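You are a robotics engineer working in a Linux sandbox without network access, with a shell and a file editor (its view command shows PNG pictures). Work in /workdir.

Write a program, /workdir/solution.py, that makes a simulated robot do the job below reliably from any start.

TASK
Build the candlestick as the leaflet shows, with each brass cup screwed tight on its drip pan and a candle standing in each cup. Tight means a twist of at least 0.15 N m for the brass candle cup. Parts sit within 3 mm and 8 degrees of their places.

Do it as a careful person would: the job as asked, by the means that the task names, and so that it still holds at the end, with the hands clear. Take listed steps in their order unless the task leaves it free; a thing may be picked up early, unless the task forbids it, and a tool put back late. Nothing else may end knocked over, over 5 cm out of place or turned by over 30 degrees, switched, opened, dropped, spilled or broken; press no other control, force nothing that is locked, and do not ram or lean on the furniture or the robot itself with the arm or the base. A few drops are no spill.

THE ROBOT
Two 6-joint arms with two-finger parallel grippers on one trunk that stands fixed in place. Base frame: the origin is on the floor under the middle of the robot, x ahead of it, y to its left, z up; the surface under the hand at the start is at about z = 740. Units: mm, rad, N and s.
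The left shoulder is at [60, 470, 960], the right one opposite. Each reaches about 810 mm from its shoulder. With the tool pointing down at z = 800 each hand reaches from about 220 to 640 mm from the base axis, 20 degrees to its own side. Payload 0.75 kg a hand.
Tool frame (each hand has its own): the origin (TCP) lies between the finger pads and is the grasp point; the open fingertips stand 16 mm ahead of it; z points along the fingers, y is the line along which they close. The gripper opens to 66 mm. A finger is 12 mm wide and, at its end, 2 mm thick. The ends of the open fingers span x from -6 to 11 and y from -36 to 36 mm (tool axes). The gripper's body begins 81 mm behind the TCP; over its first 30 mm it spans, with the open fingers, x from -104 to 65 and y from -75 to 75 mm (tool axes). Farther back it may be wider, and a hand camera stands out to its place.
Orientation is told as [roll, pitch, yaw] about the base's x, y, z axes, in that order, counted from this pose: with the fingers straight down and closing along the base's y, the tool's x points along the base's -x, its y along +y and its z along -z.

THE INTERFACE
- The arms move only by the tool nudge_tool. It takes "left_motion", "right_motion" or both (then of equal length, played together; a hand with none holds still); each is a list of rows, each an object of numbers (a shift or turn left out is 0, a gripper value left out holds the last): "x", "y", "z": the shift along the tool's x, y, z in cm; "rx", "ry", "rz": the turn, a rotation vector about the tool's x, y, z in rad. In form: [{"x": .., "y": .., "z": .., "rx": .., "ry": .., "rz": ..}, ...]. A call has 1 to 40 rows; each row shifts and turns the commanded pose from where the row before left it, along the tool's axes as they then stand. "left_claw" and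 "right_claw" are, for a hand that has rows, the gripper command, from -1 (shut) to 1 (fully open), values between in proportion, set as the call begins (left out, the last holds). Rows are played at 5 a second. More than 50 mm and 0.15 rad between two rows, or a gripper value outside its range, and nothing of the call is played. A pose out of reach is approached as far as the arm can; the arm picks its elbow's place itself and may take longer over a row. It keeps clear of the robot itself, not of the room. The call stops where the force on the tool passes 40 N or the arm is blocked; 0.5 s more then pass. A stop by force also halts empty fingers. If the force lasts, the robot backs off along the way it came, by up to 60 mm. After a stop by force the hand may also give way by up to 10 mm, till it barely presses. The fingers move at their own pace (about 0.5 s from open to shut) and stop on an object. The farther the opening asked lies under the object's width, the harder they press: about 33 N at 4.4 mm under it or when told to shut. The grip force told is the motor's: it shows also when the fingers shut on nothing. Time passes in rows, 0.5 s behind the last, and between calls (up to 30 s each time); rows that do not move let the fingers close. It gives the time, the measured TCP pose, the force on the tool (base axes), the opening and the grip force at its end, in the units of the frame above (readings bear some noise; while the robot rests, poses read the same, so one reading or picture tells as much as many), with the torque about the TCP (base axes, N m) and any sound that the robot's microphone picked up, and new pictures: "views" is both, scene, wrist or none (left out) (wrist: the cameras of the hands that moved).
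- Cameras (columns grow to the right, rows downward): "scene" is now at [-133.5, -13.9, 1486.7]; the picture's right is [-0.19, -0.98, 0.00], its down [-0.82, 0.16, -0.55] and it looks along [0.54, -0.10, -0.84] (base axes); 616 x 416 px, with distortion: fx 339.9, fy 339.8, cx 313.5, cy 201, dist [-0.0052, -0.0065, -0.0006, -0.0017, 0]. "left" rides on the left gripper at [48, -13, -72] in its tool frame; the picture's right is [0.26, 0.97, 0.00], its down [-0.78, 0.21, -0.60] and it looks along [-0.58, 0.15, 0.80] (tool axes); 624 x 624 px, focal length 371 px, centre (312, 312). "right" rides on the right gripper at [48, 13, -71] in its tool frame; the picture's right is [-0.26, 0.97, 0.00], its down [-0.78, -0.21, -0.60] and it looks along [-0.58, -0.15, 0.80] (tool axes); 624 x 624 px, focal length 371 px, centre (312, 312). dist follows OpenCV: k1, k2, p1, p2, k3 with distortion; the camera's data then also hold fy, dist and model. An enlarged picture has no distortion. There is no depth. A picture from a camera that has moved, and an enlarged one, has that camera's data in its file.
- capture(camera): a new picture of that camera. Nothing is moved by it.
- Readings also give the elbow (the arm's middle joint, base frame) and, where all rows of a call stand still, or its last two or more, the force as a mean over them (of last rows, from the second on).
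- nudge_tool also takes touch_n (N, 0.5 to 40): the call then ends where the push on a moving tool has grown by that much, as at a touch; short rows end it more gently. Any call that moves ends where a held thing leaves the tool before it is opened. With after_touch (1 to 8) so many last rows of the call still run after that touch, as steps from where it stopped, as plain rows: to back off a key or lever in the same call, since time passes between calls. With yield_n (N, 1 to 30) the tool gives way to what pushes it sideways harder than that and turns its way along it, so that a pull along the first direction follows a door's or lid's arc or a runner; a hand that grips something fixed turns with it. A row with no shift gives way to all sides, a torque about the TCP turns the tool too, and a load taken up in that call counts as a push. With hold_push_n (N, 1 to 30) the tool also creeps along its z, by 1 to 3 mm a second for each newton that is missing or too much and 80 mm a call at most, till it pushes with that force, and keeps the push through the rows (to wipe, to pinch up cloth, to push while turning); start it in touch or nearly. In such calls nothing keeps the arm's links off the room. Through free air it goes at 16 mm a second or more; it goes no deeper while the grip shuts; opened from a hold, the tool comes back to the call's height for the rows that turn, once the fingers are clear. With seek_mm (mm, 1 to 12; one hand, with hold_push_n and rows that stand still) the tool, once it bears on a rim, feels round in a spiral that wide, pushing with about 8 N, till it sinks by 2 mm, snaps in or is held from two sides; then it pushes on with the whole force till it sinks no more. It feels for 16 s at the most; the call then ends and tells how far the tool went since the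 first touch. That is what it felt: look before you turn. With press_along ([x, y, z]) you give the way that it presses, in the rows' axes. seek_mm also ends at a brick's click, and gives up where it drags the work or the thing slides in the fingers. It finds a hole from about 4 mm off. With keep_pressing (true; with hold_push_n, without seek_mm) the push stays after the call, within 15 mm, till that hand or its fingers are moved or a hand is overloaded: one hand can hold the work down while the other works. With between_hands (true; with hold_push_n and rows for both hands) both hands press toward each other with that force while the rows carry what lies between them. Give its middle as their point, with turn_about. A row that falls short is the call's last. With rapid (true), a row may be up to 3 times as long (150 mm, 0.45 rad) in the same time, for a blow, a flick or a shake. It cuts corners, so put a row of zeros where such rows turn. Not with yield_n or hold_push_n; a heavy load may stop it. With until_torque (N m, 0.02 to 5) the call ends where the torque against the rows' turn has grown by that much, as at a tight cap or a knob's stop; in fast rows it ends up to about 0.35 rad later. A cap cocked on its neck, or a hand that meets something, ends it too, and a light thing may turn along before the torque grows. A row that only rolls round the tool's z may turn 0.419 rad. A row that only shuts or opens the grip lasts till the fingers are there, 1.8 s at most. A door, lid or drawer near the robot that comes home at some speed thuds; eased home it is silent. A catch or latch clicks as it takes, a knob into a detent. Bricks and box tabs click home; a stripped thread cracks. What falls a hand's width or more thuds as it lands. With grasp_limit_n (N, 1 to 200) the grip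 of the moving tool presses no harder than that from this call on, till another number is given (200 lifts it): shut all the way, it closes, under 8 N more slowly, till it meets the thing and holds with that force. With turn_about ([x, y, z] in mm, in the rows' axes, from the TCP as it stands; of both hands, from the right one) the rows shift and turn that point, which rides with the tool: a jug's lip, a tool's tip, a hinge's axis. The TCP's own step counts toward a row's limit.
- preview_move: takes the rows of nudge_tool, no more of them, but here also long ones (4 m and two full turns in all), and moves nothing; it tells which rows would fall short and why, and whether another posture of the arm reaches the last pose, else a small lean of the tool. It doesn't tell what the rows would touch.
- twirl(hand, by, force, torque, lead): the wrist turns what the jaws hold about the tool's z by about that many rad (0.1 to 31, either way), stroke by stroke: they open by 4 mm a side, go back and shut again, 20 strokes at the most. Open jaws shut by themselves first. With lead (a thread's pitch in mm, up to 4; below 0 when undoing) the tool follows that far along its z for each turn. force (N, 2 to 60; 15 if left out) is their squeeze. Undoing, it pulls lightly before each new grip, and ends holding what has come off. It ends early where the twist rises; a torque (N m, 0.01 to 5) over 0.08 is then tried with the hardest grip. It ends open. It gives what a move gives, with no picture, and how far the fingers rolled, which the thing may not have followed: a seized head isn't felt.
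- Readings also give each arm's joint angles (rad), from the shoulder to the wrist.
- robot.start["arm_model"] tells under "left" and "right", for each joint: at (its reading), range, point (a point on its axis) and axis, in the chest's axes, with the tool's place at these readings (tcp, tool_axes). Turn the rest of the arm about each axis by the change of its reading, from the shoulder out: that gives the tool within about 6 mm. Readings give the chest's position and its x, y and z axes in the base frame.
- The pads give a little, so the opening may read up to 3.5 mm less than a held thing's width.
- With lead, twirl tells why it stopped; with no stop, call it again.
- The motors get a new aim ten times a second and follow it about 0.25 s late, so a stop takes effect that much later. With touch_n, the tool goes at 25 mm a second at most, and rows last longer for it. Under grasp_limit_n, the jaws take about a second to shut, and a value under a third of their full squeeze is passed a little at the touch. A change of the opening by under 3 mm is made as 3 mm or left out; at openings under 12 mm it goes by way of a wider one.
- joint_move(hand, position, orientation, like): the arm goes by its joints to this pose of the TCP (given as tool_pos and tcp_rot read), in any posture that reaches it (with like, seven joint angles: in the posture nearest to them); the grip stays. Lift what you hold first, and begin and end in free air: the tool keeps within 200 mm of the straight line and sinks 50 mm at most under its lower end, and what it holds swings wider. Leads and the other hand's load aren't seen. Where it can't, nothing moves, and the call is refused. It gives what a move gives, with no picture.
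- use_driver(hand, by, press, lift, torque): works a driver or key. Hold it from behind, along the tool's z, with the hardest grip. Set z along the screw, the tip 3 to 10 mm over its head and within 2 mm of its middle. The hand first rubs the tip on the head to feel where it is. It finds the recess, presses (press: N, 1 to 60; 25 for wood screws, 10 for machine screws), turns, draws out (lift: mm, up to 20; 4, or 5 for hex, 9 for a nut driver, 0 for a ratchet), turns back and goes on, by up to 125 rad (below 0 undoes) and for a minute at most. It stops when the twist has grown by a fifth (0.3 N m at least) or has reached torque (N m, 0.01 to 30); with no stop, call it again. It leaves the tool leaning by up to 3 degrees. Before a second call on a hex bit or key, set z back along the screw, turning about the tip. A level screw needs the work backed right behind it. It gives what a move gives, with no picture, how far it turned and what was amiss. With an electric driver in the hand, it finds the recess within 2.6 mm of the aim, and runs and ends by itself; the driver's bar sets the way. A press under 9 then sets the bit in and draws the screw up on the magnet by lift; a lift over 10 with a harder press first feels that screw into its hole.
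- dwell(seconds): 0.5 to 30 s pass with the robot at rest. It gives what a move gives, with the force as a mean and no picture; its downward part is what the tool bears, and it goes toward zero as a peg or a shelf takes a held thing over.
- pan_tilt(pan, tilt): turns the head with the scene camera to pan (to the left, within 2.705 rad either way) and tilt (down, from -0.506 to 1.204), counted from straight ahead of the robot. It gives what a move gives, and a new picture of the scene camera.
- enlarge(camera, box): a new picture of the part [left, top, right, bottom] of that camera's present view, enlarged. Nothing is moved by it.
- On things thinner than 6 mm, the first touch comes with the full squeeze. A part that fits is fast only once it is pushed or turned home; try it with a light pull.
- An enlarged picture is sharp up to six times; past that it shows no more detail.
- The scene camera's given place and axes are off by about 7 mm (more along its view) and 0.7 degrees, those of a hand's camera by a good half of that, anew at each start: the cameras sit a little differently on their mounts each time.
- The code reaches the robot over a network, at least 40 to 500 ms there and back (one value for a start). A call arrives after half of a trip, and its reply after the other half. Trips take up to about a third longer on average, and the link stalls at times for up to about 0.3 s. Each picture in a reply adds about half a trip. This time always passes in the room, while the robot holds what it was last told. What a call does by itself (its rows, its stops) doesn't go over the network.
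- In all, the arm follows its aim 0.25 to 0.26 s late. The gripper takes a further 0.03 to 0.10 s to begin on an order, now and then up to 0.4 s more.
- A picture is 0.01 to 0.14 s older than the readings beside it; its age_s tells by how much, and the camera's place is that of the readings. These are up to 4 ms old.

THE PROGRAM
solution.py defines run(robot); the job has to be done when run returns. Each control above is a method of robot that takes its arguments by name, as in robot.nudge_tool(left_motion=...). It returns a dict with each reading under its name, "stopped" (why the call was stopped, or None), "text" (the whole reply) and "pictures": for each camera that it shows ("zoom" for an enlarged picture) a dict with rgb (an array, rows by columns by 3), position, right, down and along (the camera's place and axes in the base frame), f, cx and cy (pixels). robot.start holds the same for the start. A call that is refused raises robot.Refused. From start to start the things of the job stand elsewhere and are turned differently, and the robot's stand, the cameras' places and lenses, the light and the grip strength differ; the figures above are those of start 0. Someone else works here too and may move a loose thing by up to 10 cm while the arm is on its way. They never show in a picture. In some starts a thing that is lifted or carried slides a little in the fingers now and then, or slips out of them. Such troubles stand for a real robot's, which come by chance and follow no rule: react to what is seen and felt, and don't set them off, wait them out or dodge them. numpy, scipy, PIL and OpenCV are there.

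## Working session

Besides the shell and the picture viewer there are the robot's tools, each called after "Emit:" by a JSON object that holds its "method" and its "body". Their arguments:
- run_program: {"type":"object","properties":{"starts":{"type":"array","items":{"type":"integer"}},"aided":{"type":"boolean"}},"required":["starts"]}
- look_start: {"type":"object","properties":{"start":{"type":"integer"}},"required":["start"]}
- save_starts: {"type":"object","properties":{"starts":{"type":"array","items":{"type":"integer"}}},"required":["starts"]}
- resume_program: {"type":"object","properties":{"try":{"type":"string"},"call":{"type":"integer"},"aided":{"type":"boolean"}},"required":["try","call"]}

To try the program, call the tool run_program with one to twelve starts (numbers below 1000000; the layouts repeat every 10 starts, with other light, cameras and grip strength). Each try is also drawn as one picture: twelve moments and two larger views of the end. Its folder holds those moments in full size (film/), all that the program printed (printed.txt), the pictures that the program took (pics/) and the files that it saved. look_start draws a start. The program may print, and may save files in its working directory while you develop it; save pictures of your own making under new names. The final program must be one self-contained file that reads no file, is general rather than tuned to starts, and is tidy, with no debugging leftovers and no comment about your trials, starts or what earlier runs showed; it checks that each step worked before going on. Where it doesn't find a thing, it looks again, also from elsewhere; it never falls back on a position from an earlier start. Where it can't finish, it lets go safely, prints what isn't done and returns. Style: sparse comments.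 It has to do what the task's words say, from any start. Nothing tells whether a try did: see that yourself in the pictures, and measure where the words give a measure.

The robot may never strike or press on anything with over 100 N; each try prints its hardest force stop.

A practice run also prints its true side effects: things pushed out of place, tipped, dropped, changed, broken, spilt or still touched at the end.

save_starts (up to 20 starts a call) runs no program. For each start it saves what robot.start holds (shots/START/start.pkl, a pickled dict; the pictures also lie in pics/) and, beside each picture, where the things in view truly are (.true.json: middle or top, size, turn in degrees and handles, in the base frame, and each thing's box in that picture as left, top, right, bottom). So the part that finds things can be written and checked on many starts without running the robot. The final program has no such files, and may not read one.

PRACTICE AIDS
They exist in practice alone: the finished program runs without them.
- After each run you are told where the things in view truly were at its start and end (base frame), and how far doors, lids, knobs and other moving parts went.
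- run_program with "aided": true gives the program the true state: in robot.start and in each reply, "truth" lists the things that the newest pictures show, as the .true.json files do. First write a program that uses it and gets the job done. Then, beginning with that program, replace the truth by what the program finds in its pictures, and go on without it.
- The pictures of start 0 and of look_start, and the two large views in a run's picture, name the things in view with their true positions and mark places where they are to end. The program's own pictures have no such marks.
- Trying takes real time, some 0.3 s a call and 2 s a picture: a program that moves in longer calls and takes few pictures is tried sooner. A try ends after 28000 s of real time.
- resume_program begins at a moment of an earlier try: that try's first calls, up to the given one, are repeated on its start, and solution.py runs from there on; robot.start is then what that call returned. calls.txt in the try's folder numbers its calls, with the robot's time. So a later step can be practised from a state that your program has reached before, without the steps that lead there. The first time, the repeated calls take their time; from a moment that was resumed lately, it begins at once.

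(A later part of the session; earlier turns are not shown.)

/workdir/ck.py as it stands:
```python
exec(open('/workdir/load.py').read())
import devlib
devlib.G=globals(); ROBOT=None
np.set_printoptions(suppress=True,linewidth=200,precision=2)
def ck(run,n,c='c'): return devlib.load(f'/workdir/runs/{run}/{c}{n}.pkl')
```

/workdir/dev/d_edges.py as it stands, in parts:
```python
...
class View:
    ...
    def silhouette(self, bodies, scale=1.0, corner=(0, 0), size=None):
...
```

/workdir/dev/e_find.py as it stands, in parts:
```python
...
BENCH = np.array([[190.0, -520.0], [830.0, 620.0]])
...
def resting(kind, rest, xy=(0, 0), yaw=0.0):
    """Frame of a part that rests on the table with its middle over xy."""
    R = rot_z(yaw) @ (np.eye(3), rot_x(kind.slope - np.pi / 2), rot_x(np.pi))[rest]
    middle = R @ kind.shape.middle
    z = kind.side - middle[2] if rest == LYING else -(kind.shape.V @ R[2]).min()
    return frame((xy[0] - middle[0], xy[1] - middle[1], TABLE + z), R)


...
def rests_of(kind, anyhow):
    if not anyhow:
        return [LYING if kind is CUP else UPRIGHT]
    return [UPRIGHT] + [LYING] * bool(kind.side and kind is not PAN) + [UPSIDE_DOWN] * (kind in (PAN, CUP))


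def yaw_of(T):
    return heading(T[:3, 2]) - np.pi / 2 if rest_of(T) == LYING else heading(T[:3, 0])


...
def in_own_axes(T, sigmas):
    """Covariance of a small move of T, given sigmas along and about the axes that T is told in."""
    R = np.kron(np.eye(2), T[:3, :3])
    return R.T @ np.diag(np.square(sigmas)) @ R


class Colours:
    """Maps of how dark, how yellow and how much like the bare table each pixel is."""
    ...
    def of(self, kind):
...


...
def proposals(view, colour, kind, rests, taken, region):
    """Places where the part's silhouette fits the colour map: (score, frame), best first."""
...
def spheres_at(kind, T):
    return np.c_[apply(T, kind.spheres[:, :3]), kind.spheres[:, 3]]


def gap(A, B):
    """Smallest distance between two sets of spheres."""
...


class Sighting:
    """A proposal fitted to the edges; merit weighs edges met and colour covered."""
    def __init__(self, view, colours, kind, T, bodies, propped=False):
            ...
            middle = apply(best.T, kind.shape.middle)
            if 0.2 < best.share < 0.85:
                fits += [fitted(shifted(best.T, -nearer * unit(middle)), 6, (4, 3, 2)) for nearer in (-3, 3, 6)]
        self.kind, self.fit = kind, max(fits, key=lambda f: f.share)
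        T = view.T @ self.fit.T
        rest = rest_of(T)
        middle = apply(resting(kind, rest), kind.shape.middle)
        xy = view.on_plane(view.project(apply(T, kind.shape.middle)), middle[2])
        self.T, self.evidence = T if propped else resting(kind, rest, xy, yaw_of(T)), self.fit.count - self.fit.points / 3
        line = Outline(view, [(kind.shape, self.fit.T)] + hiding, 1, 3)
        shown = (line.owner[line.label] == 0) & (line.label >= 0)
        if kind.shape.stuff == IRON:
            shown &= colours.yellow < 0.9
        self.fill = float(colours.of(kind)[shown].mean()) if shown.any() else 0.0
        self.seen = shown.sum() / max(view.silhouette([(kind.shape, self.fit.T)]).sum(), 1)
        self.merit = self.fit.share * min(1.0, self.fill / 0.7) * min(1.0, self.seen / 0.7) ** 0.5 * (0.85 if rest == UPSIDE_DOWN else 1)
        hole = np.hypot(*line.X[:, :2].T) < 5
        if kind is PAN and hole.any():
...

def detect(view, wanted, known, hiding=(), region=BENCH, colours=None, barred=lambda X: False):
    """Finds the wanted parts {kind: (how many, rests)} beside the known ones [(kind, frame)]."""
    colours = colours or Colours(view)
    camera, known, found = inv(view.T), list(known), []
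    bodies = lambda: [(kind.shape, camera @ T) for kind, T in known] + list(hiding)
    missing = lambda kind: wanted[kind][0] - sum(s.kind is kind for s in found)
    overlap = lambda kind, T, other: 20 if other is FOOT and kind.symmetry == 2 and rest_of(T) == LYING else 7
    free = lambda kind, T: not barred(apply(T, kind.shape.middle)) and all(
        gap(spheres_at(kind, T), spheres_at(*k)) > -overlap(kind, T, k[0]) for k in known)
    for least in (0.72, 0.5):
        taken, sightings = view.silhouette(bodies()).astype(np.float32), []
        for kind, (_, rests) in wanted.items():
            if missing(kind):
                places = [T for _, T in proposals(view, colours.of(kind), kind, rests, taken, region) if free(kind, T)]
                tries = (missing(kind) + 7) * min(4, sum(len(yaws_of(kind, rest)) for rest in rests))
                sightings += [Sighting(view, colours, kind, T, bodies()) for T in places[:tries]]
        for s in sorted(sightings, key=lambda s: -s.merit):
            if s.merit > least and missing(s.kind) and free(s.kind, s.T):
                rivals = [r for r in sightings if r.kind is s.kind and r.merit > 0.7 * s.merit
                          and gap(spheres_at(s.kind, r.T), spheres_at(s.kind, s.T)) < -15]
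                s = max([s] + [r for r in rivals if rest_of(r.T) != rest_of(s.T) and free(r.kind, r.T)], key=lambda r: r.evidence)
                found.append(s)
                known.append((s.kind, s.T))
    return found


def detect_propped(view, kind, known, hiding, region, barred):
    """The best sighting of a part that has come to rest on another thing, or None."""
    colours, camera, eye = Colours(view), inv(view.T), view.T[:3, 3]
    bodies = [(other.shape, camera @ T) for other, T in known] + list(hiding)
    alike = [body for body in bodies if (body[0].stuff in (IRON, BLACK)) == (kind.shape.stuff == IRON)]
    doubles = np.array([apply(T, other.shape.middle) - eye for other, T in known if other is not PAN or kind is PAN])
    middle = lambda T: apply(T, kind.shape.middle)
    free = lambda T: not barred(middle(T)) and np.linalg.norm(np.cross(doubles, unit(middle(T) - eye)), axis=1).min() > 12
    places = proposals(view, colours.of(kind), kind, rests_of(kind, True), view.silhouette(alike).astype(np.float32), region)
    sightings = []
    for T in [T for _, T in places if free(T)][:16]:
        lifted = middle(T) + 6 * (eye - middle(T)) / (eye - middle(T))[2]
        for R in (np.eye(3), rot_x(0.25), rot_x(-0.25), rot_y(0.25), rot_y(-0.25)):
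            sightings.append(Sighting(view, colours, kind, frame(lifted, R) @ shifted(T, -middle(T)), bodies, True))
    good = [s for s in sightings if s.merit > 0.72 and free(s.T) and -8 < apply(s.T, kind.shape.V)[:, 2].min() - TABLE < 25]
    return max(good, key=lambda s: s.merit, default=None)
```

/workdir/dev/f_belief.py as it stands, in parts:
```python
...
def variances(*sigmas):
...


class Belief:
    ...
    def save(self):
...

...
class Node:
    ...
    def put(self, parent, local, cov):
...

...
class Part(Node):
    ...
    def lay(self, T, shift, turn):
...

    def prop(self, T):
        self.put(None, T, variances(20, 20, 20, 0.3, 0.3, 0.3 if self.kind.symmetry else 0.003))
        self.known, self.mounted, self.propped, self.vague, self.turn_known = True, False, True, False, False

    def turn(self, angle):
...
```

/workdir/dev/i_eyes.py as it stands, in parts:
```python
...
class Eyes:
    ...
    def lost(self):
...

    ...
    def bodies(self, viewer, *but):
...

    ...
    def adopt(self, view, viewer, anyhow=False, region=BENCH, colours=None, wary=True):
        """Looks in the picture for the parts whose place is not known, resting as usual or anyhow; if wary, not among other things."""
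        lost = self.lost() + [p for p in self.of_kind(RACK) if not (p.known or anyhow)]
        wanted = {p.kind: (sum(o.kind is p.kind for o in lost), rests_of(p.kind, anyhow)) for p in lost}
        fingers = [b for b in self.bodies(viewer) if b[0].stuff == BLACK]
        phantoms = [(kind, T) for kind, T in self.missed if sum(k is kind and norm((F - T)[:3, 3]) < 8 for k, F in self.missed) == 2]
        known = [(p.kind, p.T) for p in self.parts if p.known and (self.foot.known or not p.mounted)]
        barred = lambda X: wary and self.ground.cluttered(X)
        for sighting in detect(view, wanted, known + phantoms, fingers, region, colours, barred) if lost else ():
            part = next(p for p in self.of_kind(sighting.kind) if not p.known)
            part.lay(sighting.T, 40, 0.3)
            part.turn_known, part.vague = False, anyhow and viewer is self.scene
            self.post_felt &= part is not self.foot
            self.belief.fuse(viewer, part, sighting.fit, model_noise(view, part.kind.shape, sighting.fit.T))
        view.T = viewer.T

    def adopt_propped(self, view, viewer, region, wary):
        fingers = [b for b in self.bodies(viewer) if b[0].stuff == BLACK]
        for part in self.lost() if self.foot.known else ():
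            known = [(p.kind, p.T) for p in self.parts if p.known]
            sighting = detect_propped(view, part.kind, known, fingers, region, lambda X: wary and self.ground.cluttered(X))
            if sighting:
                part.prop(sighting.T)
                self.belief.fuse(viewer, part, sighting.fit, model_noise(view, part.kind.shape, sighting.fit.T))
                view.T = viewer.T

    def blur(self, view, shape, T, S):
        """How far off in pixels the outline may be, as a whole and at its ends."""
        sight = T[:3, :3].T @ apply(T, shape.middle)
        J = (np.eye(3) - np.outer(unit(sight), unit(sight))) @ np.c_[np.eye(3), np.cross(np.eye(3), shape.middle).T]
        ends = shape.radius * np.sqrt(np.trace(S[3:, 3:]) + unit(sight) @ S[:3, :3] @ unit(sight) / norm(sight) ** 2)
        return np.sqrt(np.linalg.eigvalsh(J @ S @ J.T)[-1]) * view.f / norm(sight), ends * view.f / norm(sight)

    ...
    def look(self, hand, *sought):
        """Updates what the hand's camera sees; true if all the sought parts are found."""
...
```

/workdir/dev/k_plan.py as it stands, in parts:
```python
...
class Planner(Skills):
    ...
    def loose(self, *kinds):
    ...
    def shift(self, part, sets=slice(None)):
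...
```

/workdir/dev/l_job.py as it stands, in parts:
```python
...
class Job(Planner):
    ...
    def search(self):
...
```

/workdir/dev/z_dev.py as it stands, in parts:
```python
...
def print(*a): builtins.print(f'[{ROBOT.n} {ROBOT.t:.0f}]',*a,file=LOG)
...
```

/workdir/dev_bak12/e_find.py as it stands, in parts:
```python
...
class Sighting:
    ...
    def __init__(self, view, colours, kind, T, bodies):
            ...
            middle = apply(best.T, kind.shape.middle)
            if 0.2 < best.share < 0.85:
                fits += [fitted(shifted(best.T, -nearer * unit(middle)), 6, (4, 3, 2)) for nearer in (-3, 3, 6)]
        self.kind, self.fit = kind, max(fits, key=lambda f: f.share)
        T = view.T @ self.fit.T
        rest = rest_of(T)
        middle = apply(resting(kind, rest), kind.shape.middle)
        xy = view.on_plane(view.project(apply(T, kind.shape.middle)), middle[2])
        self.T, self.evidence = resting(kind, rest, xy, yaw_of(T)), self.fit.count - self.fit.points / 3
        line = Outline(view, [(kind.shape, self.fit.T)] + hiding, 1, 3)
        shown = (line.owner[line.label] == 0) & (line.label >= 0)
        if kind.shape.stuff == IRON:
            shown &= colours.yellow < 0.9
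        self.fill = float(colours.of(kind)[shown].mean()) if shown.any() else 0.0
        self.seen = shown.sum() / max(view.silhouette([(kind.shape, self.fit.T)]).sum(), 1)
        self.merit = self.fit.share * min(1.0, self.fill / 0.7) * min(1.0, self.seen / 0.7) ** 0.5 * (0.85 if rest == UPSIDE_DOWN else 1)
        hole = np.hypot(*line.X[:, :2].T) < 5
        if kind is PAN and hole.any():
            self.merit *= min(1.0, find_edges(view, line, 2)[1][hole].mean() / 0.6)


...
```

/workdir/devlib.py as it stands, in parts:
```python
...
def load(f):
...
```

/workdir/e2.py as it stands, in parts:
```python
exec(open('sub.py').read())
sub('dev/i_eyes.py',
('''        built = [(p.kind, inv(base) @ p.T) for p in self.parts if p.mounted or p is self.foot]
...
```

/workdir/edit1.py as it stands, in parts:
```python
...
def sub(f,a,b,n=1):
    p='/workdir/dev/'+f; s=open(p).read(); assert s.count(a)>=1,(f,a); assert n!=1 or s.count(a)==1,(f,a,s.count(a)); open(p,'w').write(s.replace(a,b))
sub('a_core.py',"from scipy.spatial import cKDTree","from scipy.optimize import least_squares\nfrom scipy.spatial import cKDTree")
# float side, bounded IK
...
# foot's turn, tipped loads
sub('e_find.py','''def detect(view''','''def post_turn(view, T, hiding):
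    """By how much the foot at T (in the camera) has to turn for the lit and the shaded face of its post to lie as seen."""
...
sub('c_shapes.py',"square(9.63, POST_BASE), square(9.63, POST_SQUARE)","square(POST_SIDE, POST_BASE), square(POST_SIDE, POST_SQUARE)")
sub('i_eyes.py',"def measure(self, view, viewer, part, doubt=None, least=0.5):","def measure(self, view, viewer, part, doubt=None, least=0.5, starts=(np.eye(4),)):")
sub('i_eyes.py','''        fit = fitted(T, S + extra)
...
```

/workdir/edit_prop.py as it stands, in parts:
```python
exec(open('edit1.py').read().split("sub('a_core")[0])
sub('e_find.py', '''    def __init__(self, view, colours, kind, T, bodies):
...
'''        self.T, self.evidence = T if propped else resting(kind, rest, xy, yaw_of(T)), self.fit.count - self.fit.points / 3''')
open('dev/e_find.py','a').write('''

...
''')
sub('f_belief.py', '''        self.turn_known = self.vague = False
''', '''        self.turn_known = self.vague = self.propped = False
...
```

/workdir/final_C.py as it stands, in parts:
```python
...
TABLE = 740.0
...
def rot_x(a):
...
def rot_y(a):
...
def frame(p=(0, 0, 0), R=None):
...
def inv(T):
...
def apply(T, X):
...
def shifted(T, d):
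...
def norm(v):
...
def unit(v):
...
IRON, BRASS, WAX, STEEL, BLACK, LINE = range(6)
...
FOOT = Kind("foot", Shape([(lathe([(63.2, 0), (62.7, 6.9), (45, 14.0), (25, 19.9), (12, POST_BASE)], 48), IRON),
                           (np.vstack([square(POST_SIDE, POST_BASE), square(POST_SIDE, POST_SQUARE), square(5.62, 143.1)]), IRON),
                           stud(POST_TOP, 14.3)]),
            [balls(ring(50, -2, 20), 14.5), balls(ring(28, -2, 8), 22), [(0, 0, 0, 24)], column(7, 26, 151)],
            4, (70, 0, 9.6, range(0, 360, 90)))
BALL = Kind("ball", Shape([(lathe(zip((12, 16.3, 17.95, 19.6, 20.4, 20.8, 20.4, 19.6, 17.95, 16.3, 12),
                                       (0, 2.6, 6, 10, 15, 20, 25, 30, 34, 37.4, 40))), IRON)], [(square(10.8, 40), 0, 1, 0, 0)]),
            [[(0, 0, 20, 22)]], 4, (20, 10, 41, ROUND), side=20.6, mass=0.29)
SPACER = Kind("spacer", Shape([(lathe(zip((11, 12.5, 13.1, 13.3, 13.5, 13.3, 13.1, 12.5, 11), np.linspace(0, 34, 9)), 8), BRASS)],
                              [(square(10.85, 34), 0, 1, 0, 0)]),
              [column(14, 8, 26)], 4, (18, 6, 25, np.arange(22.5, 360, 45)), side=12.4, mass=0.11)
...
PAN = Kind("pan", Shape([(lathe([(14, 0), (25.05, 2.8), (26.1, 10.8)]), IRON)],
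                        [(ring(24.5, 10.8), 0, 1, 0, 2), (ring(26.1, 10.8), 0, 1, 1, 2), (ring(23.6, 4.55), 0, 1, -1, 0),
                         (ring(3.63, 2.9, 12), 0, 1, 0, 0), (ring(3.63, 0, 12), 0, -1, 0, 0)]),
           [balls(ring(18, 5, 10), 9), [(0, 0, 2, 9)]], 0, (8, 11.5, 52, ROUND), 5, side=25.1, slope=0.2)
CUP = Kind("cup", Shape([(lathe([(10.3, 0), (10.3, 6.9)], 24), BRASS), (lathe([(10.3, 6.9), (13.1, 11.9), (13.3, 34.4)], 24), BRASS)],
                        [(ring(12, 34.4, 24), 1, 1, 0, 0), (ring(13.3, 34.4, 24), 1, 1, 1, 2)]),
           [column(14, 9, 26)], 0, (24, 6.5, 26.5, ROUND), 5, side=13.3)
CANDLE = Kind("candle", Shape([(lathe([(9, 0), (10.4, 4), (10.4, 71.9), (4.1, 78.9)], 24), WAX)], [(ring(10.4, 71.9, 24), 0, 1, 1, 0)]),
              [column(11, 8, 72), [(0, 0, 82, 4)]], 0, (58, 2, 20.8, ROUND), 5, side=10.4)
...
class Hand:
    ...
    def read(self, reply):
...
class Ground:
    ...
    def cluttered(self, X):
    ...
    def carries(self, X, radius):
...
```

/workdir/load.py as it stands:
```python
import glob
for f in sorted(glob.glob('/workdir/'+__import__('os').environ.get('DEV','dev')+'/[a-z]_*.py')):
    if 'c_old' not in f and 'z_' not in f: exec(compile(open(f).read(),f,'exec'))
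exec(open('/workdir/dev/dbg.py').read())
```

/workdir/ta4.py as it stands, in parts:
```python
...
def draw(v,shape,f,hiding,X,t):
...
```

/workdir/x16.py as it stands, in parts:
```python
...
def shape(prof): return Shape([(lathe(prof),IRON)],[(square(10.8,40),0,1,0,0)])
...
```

```bash
cd /workdir; pkill -f tn.py; ls tn_*.jpg; sed -n '/INJECT cup/,$p' runs/041_start402/log.txt | cut -c1-170 | head -40; ls runs/041_start402/o*.jpg | tail -12 | tr '\n' ' '; tail -12 runs/041_start401/log.txt | cut -c1-200; python3 -c "
from PIL import Image
import glob
fs=sorted(glob.glob('tn_*.jpg'))+['runs/041_start402/o96.jpg']
o=Image.new('RGB',(1872,1248))
for i,f in enumerate(fs):
    try: o.paste(Image.open(f),(624*(i%3),624*(i//3)))
    except Exception as e: print(e)
s=sorted(glob.glob('runs/041_start402/s*.jpg'),key=lambda f:int(f.split('/s')[-1][:-4]))[1]; im=Image.open(s); im.thumbnail((1248,624)); o.paste(im,(624,624))
o.resize((1560,1040)).save('fp.png')"
```

```text
tn_1_17_bal.jpg
tn_1_7_can.jpg
tn_1_8_can.jpg
tn_2_17_can.jpg
tn_2_5_spa.jpg
[80 150] INJECT cup on pan 20 [355.5 128.7 768.6] [374.9 129.5 745.3]
[83 154] INJECTED [('drip pan', [375.0, 128.0, 745.0], 0)]
[83 154] Trying again: the cup slipped out of the fingers
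[83 154] STEP cpu 24 wall 307 rss 216
[83 154] RECOVER left None
[90 158]   adopt: unknown ['cup']
[90 158] PEER [355.4 127.5 823. ] (0,)
[91 165]   look l foo0.96 lon0.79 pan0.82 pan0.83 pan0.91 bal1.00
[91 165]   adopt: unknown ['cup']
[91 165] PEER [355.4 127.5 823. ] (1.2,)
[92 168]   look l lon0.93 foo0.98 pan0.78 pan0.91 bal0.00! cup0.84
[92 168]   adopt: unknown ['cup']
[92 168] PEER [488.   88.4 818.8] (-1.2,)
[93 174]   look l foo0.93 can0.97 can0.96 lon0.91 pan0.70 rac0.96 pan0.67
[93 174]   adopt: unknown ['cup']
[93 174] PEER [488.   88.4 818.8] (1.2,)
[94 179]   look l foo0.98 rac1.00 can0.94 bal1.00 pan0.77 can1.00 can0.97
[94 179]   adopt: unknown ['cup']
[94 179] PEER [ 620. -330.  740.] (0,)
[96 186]   look r can1.00 rac1.00 can1.00 spa0.95 cup1.00
[96 186]   adopt: unknown []
[96 186] FLAT [ 840.4 -452.1  753.3]
[96 186] PEER [458.6 -15.8 760. ] ()
[97 192]   look r bal1.00/85 d[-0.   0.4 -0.2] r[-0. -0. -0.] e[-0.5  1.2  0.1]y0 lon0.96 foo0.97 rac1.00 can1.00 cup0.99 cup1.00 cup1.00
[97 192] Trying again: no way is found to go on.
[97 192] STEP cpu 31 wall 365 rss 216
[97 192] RECOVER right None
[104 195]   adopt: unknown []
[104 195] FLAT [ 840.3 -452.2  753.3]
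[104 195] Trying again: no way is found to go on.
[104 195] STEP cpu 32 wall 375 rss 216
[110 195]   adopt: unknown []
[110 195] FLAT [ 840.2 -452.1  753.3]
[110 195] Trying again: no way is found to go on.
[110 195] STEP cpu 32 wall 382 rss 216
[116 195]   adopt: unknown []
[116 195] FLAT [ 840.1 -452.1  753.3]
[116 195] Trying again: no way is found to go on.
[116 195] STEP cpu 33 wall 389 rss 216
[122 195]   adopt: unknown []
runs/041_start402/o22.jpg runs/041_start402/o24.jpg runs/041_start402/o43.jpg runs/041_start402/o61.jpg runs/041_start402/o72.jpg runs/041_start402/o73.jpg runs/041_start402/o91.jpg runs/041_start402/o92.jpg runs/041_start402/o93.jpg runs/041_start402/o94.jpg runs/041_start402/o96.jpg runs/041_start402/o97.jpg [106 335]   look l bal0.82/31 d[-0.7 -0.4  3.6] r[2.7 2.5 1.3] e[-7.4  0.7  6.8]y-26 foo0.00! pan0.63 pan0.99 sho0.75 pan0.00!
[111 341]   sink True 0.3,-0.3,6.1 1.2,-0.9,4.0 1.0,-0.6,1.1 -1.1,0.3,-0.5 -0.3,-0.2,-0.1 Fz -1.8
[116 347]   sink True -0.3,-0.2,16.7 2.1,-0.8,13.9 0.1,-0.4,9.8 -1.2,0.3,4.0 -1.5,0.7,-0.9 0.8,-0.3,-1.5 Fz -2.3
[117 348]   grip 0 -> 38.8 33.0
[118 350] DOWN [307.  198.  760.6] rest 1
[119 355]   look l bal0.70/33 d[ 0.4 10.4 -0.7] r[-6.3 -1.2  3.4] e[-3.2  1.2  2.2]y-17t22 pan0.88 pan0.84
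[124 361]   sink False 0.9,-0.4,7.5 0.8,-1.1,4.7 0.9,-1.6,4.7 1.7,-2.9,4.3 1.9,-4.1,3.8 Fz 16.5
[126 364]   grip 49 -> 49.4 0.1
[127 365]   look l bal0.10!/7 d[ 0.1 -0.1 -0.1] r[-0. -0. -0.] e[ -6.4 -16.4   0.6]y-19 pan0.90 pan0.00! pan0.76
[127 365]   adopt: unknown []
[127 365] RECOVERED ball
[127 365] STEP cpu 105 wall 619 rss 193
```

View /workdir/fp.png

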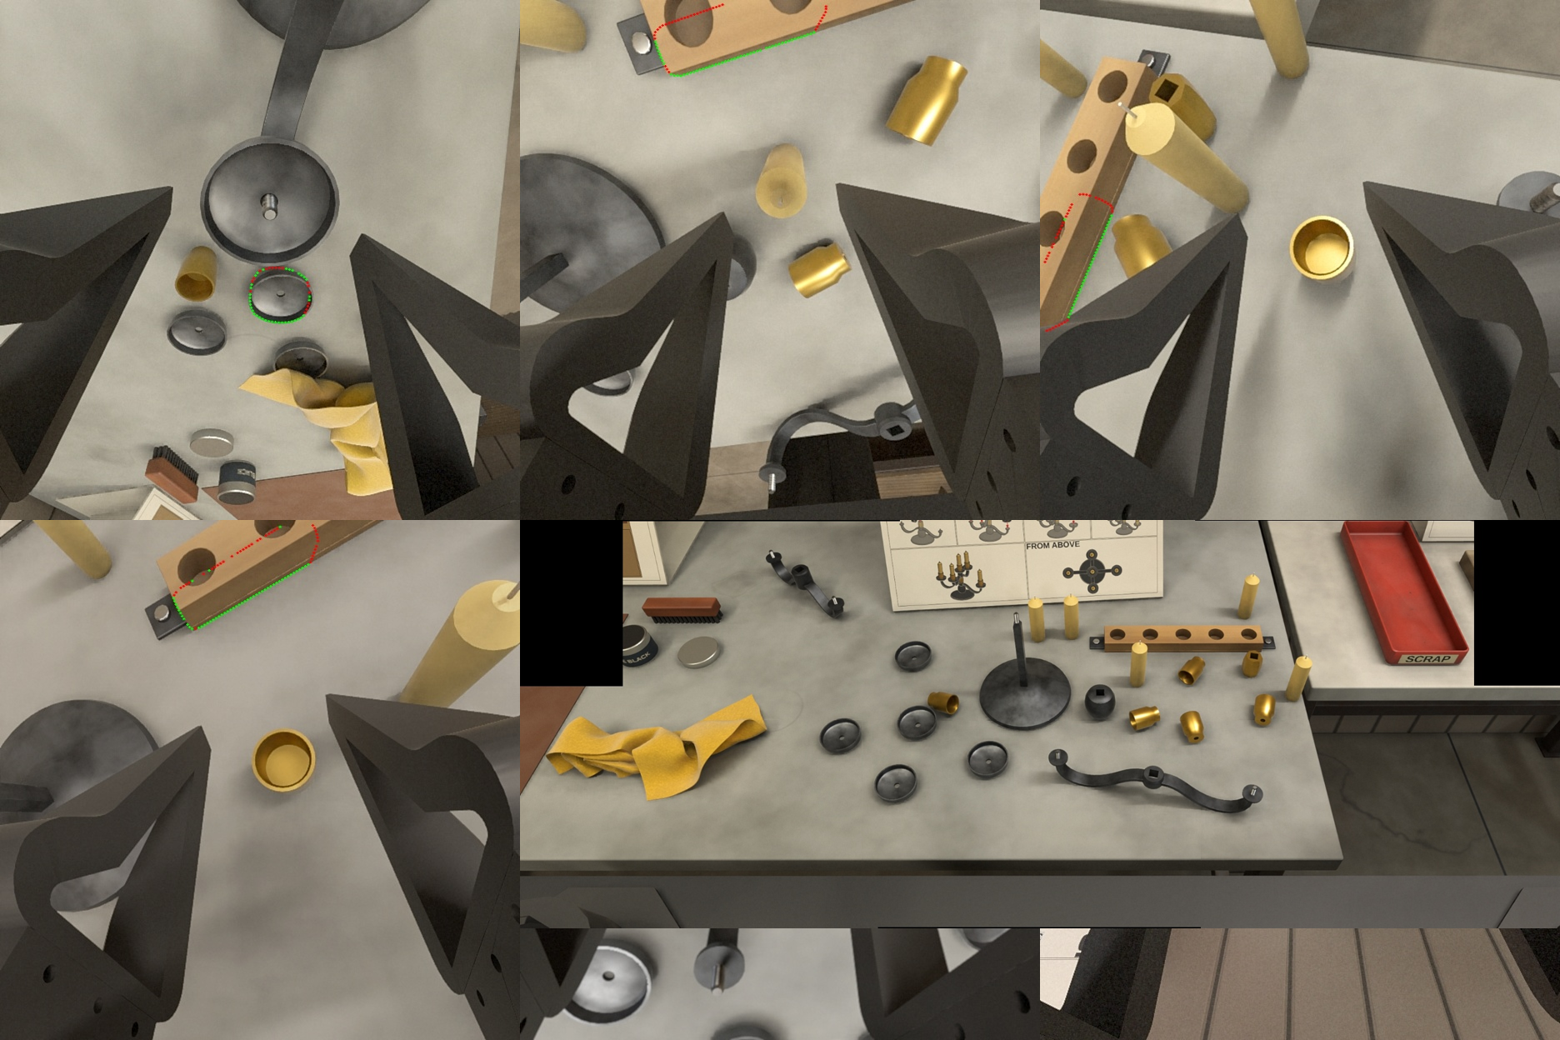

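```bash
cd /workdir; grep -v "\[\]" tn1.txt tn2.txt | cut -c1-120; ls runs/041_start402/s*.jpg | tr '\n' ' '; python3 -c "
from PIL import Image
import glob
o=Image.new('RGB',(1872,1248))
for i,n in enumerate((91,92,96)): o.paste(Image.open('runs/041_start402/o%d.jpg'%n),(624*i,0))
s=[f for f in glob.glob('runs/041_start402/s*.jpg') if 84<int(f.split('/s')[-1][:-4])<92][0]; im=Image.open(s); im.thumbnail((1872,624)); o.paste(im,(0,624))
o.resize((1560,1040)).save('fp.png')"
```

```text
tn1.txt:037_start52/k41.pkl 934 26s [('candle', 1.0, array([574., -65., 755.]))]
tn1.txt:037_start52/k191.pkl 900 150s [('candle', 1.0, array([ 561., -126.,  758.]))]
tn2.txt:037_start53/k45.pkl 913 29s [('spacer', 0.72, array([492., 378., 769.]))]
runs/041_start402/s104.jpg runs/041_start402/s110.jpg runs/041_start402/s116.jpg runs/041_start402/s122.jpg runs/041_start402/s128.jpg runs/041_start402/s134.jpg runs/041_start402/s142.jpg runs/041_start402/s162.jpg runs/041_start402/s42.jpg runs/041_start402/s9.jpg runs/041_start402/s90.jpg 
```

View /workdir/fp.png

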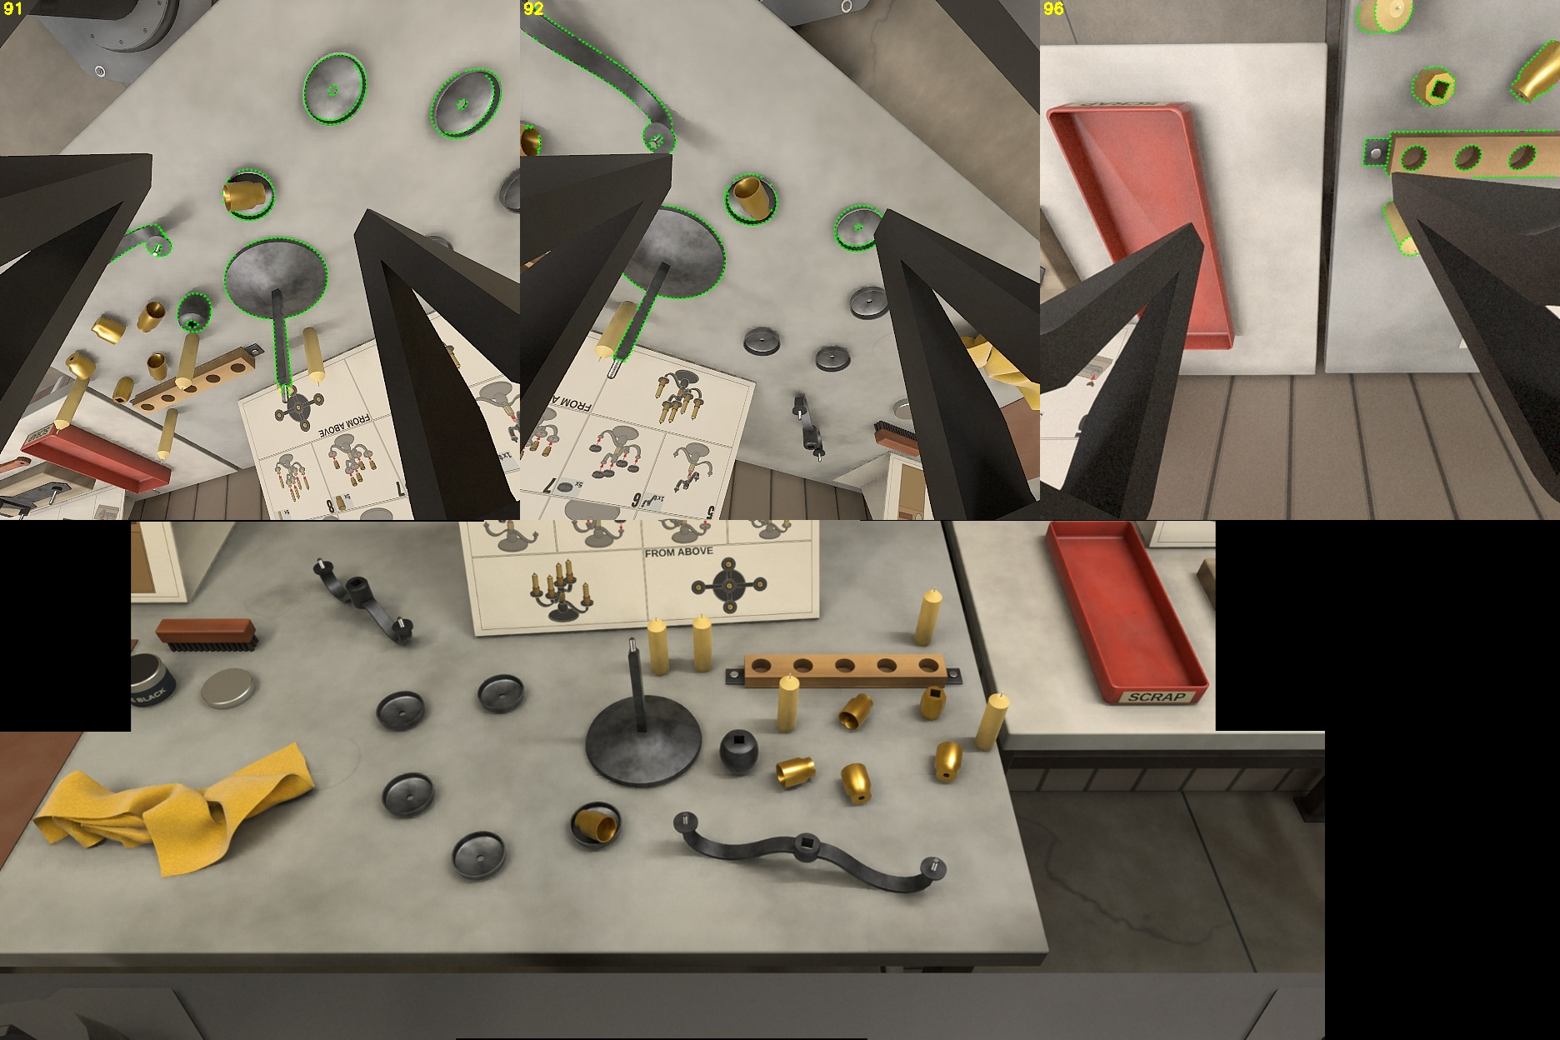

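```bash
cd /workdir; rm -rf dev_bak13; cp -r dev dev_bak13; cp dev_bak12/l_job.py dev/l_job.py; cat > edit_prop2.py <<'EOF'
exec(open('edit1.py').read().split("sub('a_core")[0])
s=open('dev/e_find.py').read(); s=s[:s.index('\n\ndef detect_propped')]; open('dev/e_find.py','w').write(s)
sub('e_find.py','''def detect(view, wanted, known, hiding=(), region=BENCH, colours=None, barred=lambda X: False):
    """Finds the wanted parts {kind: (how many, rests)} beside the known ones [(kind, frame)]."""''',
'''def detect_propped(view, colours, kind, known, bodies, region, barred):
    """The best sighting of a part that has come to rest on a known one, or None."""
    eye, middle = view.T[:3, 3], lambda T: apply(T, kind.shape.middle)
    solid = [(other, T) for other, T in known if other is not PAN]
    doubles = np.array([apply(T, other.shape.middle) - eye for other, T in (known if kind is PAN else solid)])
    nearest = lambda T, others: min(gap(spheres_at(kind, T), spheres_at(*other)) for other in others)
    likely = lambda T: (not barred(middle(T)) and nearest(T, known) < 3
                        and np.linalg.norm(np.cross(doubles, unit(middle(T) - eye)), axis=1).min() > 12)
    alike = view.silhouette([body for body in bodies if (body[0].stuff in (IRON, BLACK)) == (kind.shape.stuff == IRON)])
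    places = proposals(view, colours.of(kind), kind, rests_of(kind, True), alike.astype(np.float32), region)
    sightings = []
    for T in [T for _, T in places if likely(T)][:12]:
        lifted = middle(T) + 8 * (eye - middle(T)) / (eye - middle(T))[2]
        for R in (np.eye(3), rot_x(0.25), rot_x(-0.25), rot_y(0.25), rot_y(-0.25)):
            sightings.append(Sighting(view, colours, kind, frame(lifted, R) @ shifted(T, -middle(T)), bodies, True))
    good = [s for s in sightings if s.merit > 0.78 and likely(s.T) and nearest(s.T, solid) > -10 and -12 < s.lowest < 25]
    return max(good, key=lambda s: s.evidence, default=None)


def detect(view, wanted, known, hiding=(), region=BENCH, colours=None, barred=lambda X: False, close=False):
    """Finds the wanted parts {kind: (how many, rests)} beside the known ones [(kind, frame)]; from close by, also on them."""''')
sub('e_find.py','''                known.append((s.kind, s.T))
    return found''','''                known.append((s.kind, s.T))
        for kind in wanted if close and least > 0.5 else ():
            s = missing(kind) and kind is not FOOT and detect_propped(view, colours, kind, known, bodies(), region, barred)
            if s:
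                found.append(s)
                known.append((kind, s.T))
    return found''')
sub('e_find.py','''        self.T, self.evidence = T if propped else resting(kind, rest, xy, yaw_of(T)), self.fit.count - self.fit.points / 3
''','''        self.T, self.evidence = resting(kind, rest, xy, yaw_of(T)), self.fit.count - self.fit.points / 3
        self.propped, self.lowest = propped, apply(T, kind.shape.V)[:, 2].min() - TABLE
        if propped:
            back = view.T[:3, 3] - apply(T, kind.shape.middle)
            self.T = shifted(T, max(-self.lowest, 0) * back / back[2])
''')
s=open('dev/i_eyes.py').read(); s=s[:s.index('    def adopt_propped')]+s[s.index('    def blur('):]; open('dev/i_eyes.py','w').write(s)
sub('i_eyes.py','''        barred = lambda X: wary and self.ground.cluttered(X)
        for sighting in detect(view, wanted, known + phantoms, fingers, region, colours, barred) if lost else ():''',
'''        barred = lambda X: wary and (self.ground.cluttered(X) or not self.ground.carries(X, 0))
        for sighting in detect(view, wanted, known + phantoms, fingers, region, colours, barred, viewer is not self.scene) if lost else ():''')
sub('i_eyes.py','''            part.lay(sighting.T, 40, 0.3)
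''','''            (part.prop if sighting.propped else part.lay)(sighting.T, 40, 0.3)
''')
sub('f_belief.py','''    def prop(self, T):
        self.put(None, T, variances(20, 20, 20, 0.3, 0.3, 0.3 if self.kind.symmetry else 0.003))
        self.known, self.mounted, self.propped, self.vague, self.turn_known = True, False, True, False, False
''','''    def prop(self, T, shift, turn):
        self.put(None, T, in_own_axes(T, (shift, shift, 2, 0, 0, 0)) + variances(0, 0, 0, turn, turn, turn if self.kind.symmetry else 0.003))
        self.known, self.mounted, self.propped = True, False, True
''')
EOF
python3 edit_prop2.py; cat > tq.py <<'EOF'
exec(open('ck.py').read())
import glob,re,time
for st in sys.argv[1:]:
    run='041_start'+st; L=open(f'runs/{run}/log.txt').read().split('\n')
    for i,l in enumerate(L):
        if 'INJECTED' not in l: continue
        n0=int(l[1:].split()[0]); truth=eval(l.split('INJECTED')[1]); kind=L[i-1] if 'INJECT' in L[i-1] else [x for x in L[:i] if 'INJECT ' in x][-1]
        nxt=[x for x in L[i:] if re.search('PROPPED|FLAT|TIME',x)]; n1=int(nxt[0][1:].split()[0]) if nxt else 9999
        ks=sorted(n for n in (int(f.split('/k')[-1][:-4]) for f in glob.glob(f'runs/{run}/k*.pkl')) if n0<n<=n1)[:3]
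        if not ks: continue
        print('==',st,kind.split('INJECT')[1][:22],[(t[0][:9],t[1],t[2]) for t in truth if t[2] or t[1][2]>746][:2])
        ground=ck(run,n0).ground
        for n in ks:
            job,hand,sought=ck(run,n,'k'); job.ground=ground; lost=job.lost(); X=lost[0].middle; job.look(hand); t=time.process_time()
            for p in job.parts: p.__dict__.setdefault('propped',False)
            job.adopt(job.view,hand.camera,True,np.clip([X[:2]-220,X[:2]+220],*BENCH))
            print('  ',n,'%.0fs'%(time.process_time()-t),[(p.kind.name,p.known and (p.propped,p.middle.round(),round(np.degrees(np.arccos(p.T[2,2]))),'low %.1f'%(apply(p.T,p.kind.shape.V)[:,2].min()-TABLE),bool(job.shift(p)))) for p in lost],flush=True)
            if not job.lost(): break
EOF
(OMP_NUM_THREADS=1 timeout 150 python3 tq.py 406 407 408 402 401 405 > tq1.txt 2>&1 &); OMP_NUM_THREADS=1 timeout 150 python3 tq.py 403 404 409 410 411 400 > tq2.txt 2>&1; sleep 2; cat tq1.txt tq2.txt | sed 's/array//g' | cut -c1-220
```

```text
== 406  pan on pan 40 [525.6  [('drip pan', [531.0, 426.0, 752.0], 18)]
   96 0s [('pan', (True, ([527., 429., 748.]), 17, 'low -2.2', True))]
== 407  pan on pan 28 [387.7  [('drip pan', [372.0, 145.0, 753.0], 20)]
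   57 1s [('pan', (True, ([376., 142., 750.]), 21, 'low -1.8', True))]
== 408  pan on pan 40 [367.5  [('drip pan', [364.0, 156.0, 752.0], 17)]
   44 1s [('pan', (True, ([367., 153., 748.]), 16, 'low -1.5', True))]
== 402  cup on pan 20 [355.5  []
   91 1s [('cup', (True, ([367., 131., 761.]), 69, 'low 5.6', True))]
== 401  ball on pan 5 [471.3  [('iron ball', [472.0, 305.0, 763.0], 0)]
   49 3s [('ball', False)]
   50 2s [('ball', (True, ([469., 302., 766.]), 96, 'low 5.1', True))]
== 405  short arm on pan 50 [ [('short can', [483.0, 292.0, 769.0], 1)]
   43 1s [('pan', False)]
   44 1s [('pan', False)]
   45 2s [('pan', False)]
== 403  pan on pan 40 [436.9  [('drip pan', [439.0, 165.0, 751.0], 16)]
   57 1s [('pan', (True, ([437., 168., 748.]), 19, 'low -2.5', True))]
== 403  short arm on pan 50 [ [('short can', [534.0, 214.0, 769.0], 1)]
   119 1s [('pan', False)]
   120 1s [('pan', False)]
   122 0s [('pan', False)]
== 404  pan on pan 16 [495.4  [('drip pan', [496.0, 290.0, 756.0], 0)]
   43 1s [('pan', False)]
   44 1s [('pan', (True, ([497., 289., 753.]), 7, 'low 6.1', True))]
== 404  cup on pan 2 [508.8 2 [('brass can', [512.0, 288.0, 757.0], 80)]
   112 1s [('cup', (True, ([510., 286., 759.]), 78, 'low 5.2', True))]
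== 409  pan on pan 16 [371.9  [('drip pan', [370.0, 73.0, 756.0], 0)]
   116 1s [('pan', False)]
   117 0s [('pan', (True, ([378.,  73., 747.]), 7, 'low -0.4', True))]
== 410  pan on pan 28 [397.   [('drip pan', [396.0, 231.0, 753.0], 20), ('beeswax c', [465.0, 199.0, 750.0], 90)]
   98 1s [('pan', (True, ([401., 232., 751.]), 23, 'low -1.4', True))]
== 411  spacer on pan 6 [472. [('brass spa', [476.0, 308.0, 760.0], 0)]
   42 1s [('spacer', (True, ([473., 307., 760.]), 1, 'low 2.6', True))]
== 411  pan on pan 16 [466.7  [('drip pan', [469.0, 293.0, 756.0], 0)]
   109 1s [('pan', (True, ([466., 293., 755.]), 7, 'low 8.3', True))]
== 400  pan on pan 28 [424.1  [('short can', [377.0, 124.0, 767.0], 0), ('drip pan', [422.0, 197.0, 753.0], 21)]
   44 1s [('pan', (True, ([429., 195., 750.]), 18, 'low 0.3', True))]
== 400  short arm on pan 50 [ [('short can', [418.0, 167.0, 773.0], 10)]
   118 23s [('short arm', (True, ([424., 165., 772.]), 10, 'low -0.1', True))]
```

```bash
cd /workdir; cat > tn.py <<'EOF'
exec(open('ck.py').read())
import glob,random,time
if sys.argv[1]=='1':
    for run in sorted(glob.glob('runs/041_start*'))+sorted(glob.glob('runs/037_start*')):
        n=min(int(f.split('/c')[-1][:-4]) for f in glob.glob(run+'/c*.pkl')); job=ck(run[5:],n)
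        print(run[-3:],min(max([r for r in range(0,100,5) if job.ground.carries(p.middle,r)],default=-1) for p in job.loose()),end='; ')
    print()
    for run,n0,ns in (('041_start405',35,range(46,66)),('041_start403',111,range(123,142))):
        g=ck(run,n0).ground; out=[]
        for n in ns:
            if not glob.glob(f'runs/{run}/k{n}.pkl'): continue
            job,hand,s=ck(run,n,'k'); job.ground=g; p=job.lost()[0]; X=p.middle; job.look(hand); job.adopt(job.view,hand.camera,True,np.clip([X[:2]-220,X[:2]+220],*BENCH))
            if p.known: out.append((n,p.propped,p.middle.round()))
        print(run,out,flush=True)
fs=sorted(glob.glob('runs/037_start*/k*.pkl')); random.seed(int(sys.argv[1])); random.shuffle(fs); done=0; t0=time.time()
for f in fs:
    job,hand,sought=devlib.load(f)
    for p in job.parts: p.propped=False
    if hand.held or job.lost() or hand.camera.T[2,3]<850: continue
    job.look(hand)
    v=job.view; known=[(p.kind,p.T) for p in job.parts if p.known]; X=hand.T[:3,3]; c=Colours(v)
    for kind in (PAN,CUP,SPACER,BALL,CANDLE):
        s=detect_propped(v,c,kind,known,job.bodies(hand.camera),np.clip([X[:2]-140,X[:2]+140],*BENCH),lambda X:False)
        if s: print(f[5:],kind.name,round(s.merit,2),apply(s.T,kind.shape.middle).round(),flush=True); cv2.imwrite(f'tn_{sys.argv[1]}_{done}_{kind.name[:3]}.jpg',draw(v,[(kind.shape,s.fit.T)])[...,::-1])
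    done+=1
    if time.time()-t0>int(sys.argv[2]): break
print('views',done)
EOF
rm -f tn_*.jpg; (OMP_NUM_THREADS=1 timeout 110 python3 tn.py 2 80 > tn2.txt 2>&1 &); OMP_NUM_THREADS=1 timeout 110 python3 tn.py 1 40 > tn1.txt 2>&1; sleep 8; cat tn1.txt tn2.txt | sed 's/array//g' | cut -c1-500
```

```text
400 30; 401 30; 402 15; 403 20; 404 50; 405 35; 406 40; 407 60; 408 45; 409 20; 410 30; 411 30; t33 25; t43 30; t50 30; t51 30; t52 15; t53 30; t54 45; t55 30; t56 45; t57 25; t58 30; t59 20; 
041_start405 []
041_start403 []
Traceback (most recent call last):
  File "/workdir/tn.py", line 20, in <module>
    job.look(hand)
    ~~~~~~~~^^^^^^
  File "/workdir/dev/i_eyes.py", line 188, in look
    fits = self.refit(view, hand.camera, fits, least)
  File "/workdir/dev/i_eyes.py", line 164, in refit
    telling = set(self.seated() + [self.foot]) - {slot.mark.part for slot in self.slots if slot.kind is CUP and slot.part}
                                                  ^^^^^^^^^
AttributeError: 'Slot' object has no attribute 'mark'
Traceback (most recent call last):
  File "/workdir/tn.py", line 20, in <module>
    job.look(hand)
    ~~~~~~~~^^^^^^
  File "/workdir/dev/i_eyes.py", line 188, in look
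    fits = self.refit(view, hand.camera, fits, least)
  File "/workdir/dev/i_eyes.py", line 164, in refit
    telling = set(self.seated() + [self.foot]) - {slot.mark.part for slot in self.slots if slot.kind is CUP and slot.part}
                                                  ^^^^^^^^^
AttributeError: 'Slot' object has no attribute 'mark'
```

```bash
cd /workdir; python3 - <<'EOF'
exec(open('edit1.py').read().split("sub('a_core")[0])
sub('e_find.py','''    good = [s for s in sightings if s.merit > 0.78 and likely(s.T) and nearest(s.T, solid) > -10 and -12 < s.lowest < 25]
''','''    good = [s for s in sightings if s.merit > 0.78 and likely(s.T) and -12 < s.lowest < 25
            and (kind.shape.stuff == IRON or nearest(s.T, solid) > -10)]
''')
s=open('tn.py').read()
s=s.replace("    job.look(hand)\n    v=job.view","    try: job.look(hand)\n    except AttributeError: pass\n    v=job.view if job.__dict__.get('view') is not None else None\n    if v is None: continue\n    v=job.view")
s=s.replace("for run in sorted(glob.glob('runs/041_start*'))+sorted(glob.glob('runs/037_start*')):","for run in ():")
s=s.replace("fs=sorted(glob.glob('runs/037_start*/k*.pkl'))","fs=sorted(glob.glob('runs/037_start*/k*.pkl'))+[f for r in ('406','407','408','409') for f in glob.glob(f'runs/041_start{r}/k*.pkl')]")
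open('tn.py','w').write(s)
EOF
(OMP_NUM_THREADS=1 timeout 100 python3 tn.py 2 70 > tn2.txt 2>&1 &); OMP_NUM_THREADS=1 timeout 100 python3 tn.py 1 30 > tn1.txt 2>&1; sleep 5; cat tn1.txt tn2.txt | sed 's/array//g' | cut -c1-500
```

```text
041_start405 [(52, True, ([518., 245., 745.])), (57, True, ([519., 247., 746.])), (58, True, ([517., 247., 745.])), (63, True, ([521., 247., 746.])), (65, True, ([517., 247., 746.]))]
041_start403 [(123, True, ([569., 177., 745.])), (127, True, ([570., 177., 744.])), (131, True, ([567., 174., 748.])), (137, True, ([566., 175., 747.])), (140, True, ([551., 188., 756.])), (141, True, ([568., 178., 746.]))]
views 13
041_start408/k24.pkl ball 0.82 [399. 233. 761.]
037_start52/k191.pkl candle 1.0 [ 559. -129.  760.]
037_start52/k41.pkl candle 1.0 [574. -80. 759.]
037_start51/k225.pkl ball 0.97 [546. 302. 761.]
```

```bash
cd /workdir; python3 - <<'EOF'
s=open('dev/e_find.py').read()
a=s.index('def detect_propped'); b=s.index('def detect(view')
s=s[:a]+'''def detect_propped(view, colours, kind, known, bodies, region, barred):
    """The best sighting of a part that has come to rest on a known one, or None."""
    camera, middle = inv(view.T), lambda T: apply(T, kind.shape.middle)
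    alike = view.silhouette([body for body in bodies if (body[0].stuff in (IRON, BLACK)) == (kind.shape.stuff == IRON)])

    def likely(T):
        own = view.silhouette([(kind.shape, camera @ T)])
        touching = any(gap(spheres_at(kind, T), spheres_at(*other)) < 3 for other in known)
        return touching and not barred(middle(T)) and (own & alike).sum() < 0.75 * own.sum()

    places = proposals(view, colours.of(kind), kind, rests_of(kind, True), alike.astype(np.float32), region)
    sightings = []
    for T in [T for _, T in places if likely(T)][:12]:
        back = view.T[:3, 3] - middle(T)
        for R in (np.eye(3), rot_x(0.25), rot_x(-0.25), rot_y(0.25), rot_y(-0.25)):
            start = frame(middle(T) + 8 * back / back[2], R) @ shifted(T, -middle(T))
            sightings.append(Sighting(view, colours, kind, start, bodies, True))
    good = [s for s in sightings if s.merit > 0.78 and -12 < s.lowest < 25 and likely(view.T @ s.fit.T) and likely(s.T)]
    return max(good, key=lambda s: s.evidence, default=None)


'''+s[b:]
s=s.replace(" and likely(view.T @ s.fit.T) and likely(s.T)]"," and likely(s.T)]")
open('dev/e_find.py','w').write(s)
s=open('tn.py').read()
s=s.replace("random.shuffle(fs);","random.shuffle(fs); fs=['runs/041_start408/k24.pkl','runs/037_start52/k191.pkl','runs/037_start52/k41.pkl','runs/037_start51/k225.pkl','runs/037_start53/k45.pkl']+fs;")
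open('tn.py','w').write(s)
EOF
(OMP_NUM_THREADS=1 timeout 60 python3 tn.py 3 50 > tn2.txt 2>&1 &); OMP_NUM_THREADS=1 timeout 60 python3 tq.py 406 407 408 402 401 403 404 409 410 411 > tq1.txt 2>&1; sleep 12; cat tq1.txt tn2.txt | sed 's/array//g' | cut -c1-150
```

```text
== 406  pan on pan 40 [525.6  [('drip pan', [531.0, 426.0, 752.0], 18)]
   96 0s [('pan', (True, ([527., 429., 748.]), 17, 'low -2.2', True))]
== 407  pan on pan 28 [387.7  [('drip pan', [372.0, 145.0, 753.0], 20)]
   57 1s [('pan', (True, ([376., 142., 750.]), 21, 'low -1.8', True))]
== 408  pan on pan 40 [367.5  [('drip pan', [364.0, 156.0, 752.0], 17)]
   44 1s [('pan', (True, ([367., 153., 748.]), 16, 'low -1.5', True))]
== 402  cup on pan 20 [355.5  []
   91 1s [('cup', (True, ([367., 131., 761.]), 69, 'low 5.6', True))]
== 401  ball on pan 5 [471.3  [('iron ball', [472.0, 305.0, 763.0], 0)]
   49 3s [('ball', False)]
   50 2s [('ball', False)]
   51 3s [('ball', False)]
== 403  pan on pan 40 [436.9  [('drip pan', [439.0, 165.0, 751.0], 16)]
   57 1s [('pan', (True, ([437., 168., 748.]), 19, 'low -2.5', True))]
== 403  short arm on pan 50 [ [('short can', [534.0, 214.0, 769.0], 1)]
   119 1s [('pan', (True, ([568., 178., 745.]), 2, 'low -0.5', True))]
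== 404  pan on pan 16 [495.4  [('drip pan', [496.0, 290.0, 756.0], 0)]
   43 1s [('pan', (True, ([498., 288., 750.]), 8, 'low 3.0', True))]
== 404  cup on pan 2 [508.8 2 [('brass can', [512.0, 288.0, 757.0], 80)]
   112 1s [('cup', (True, ([510., 286., 759.]), 78, 'low 5.2', True))]
== 409  pan on pan 16 [371.9  [('drip pan', [370.0, 73.0, 756.0], 0)]
   116 0s [('pan', (True, ([376.,  68., 747.]), 8, 'low -0.5', True))]
== 410  pan on pan 28 [397.   [('drip pan', [396.0, 231.0, 753.0], 20), ('beeswax c', [465.0, 199.0, 750.0], 90)]
   98 1s [('pan', (True, ([401., 232., 751.]), 23, 'low -1.4', True))]
== 411  spacer on pan 6 [472. [('brass spa', [476.0, 308.0, 760.0], 0)]
   42 1s [('spacer', (True, ([473., 307., 760.]), 1, 'low 2.6', True))]
== 411  pan on pan 16 [466.7  [('drip pan', [469.0, 293.0, 756.0], 0)]
   109 1s [('pan', (True, ([466., 293., 755.]), 7, 'low 8.3', True))]
041_start408/k24.pkl ball 0.82 [399. 233. 761.]
```

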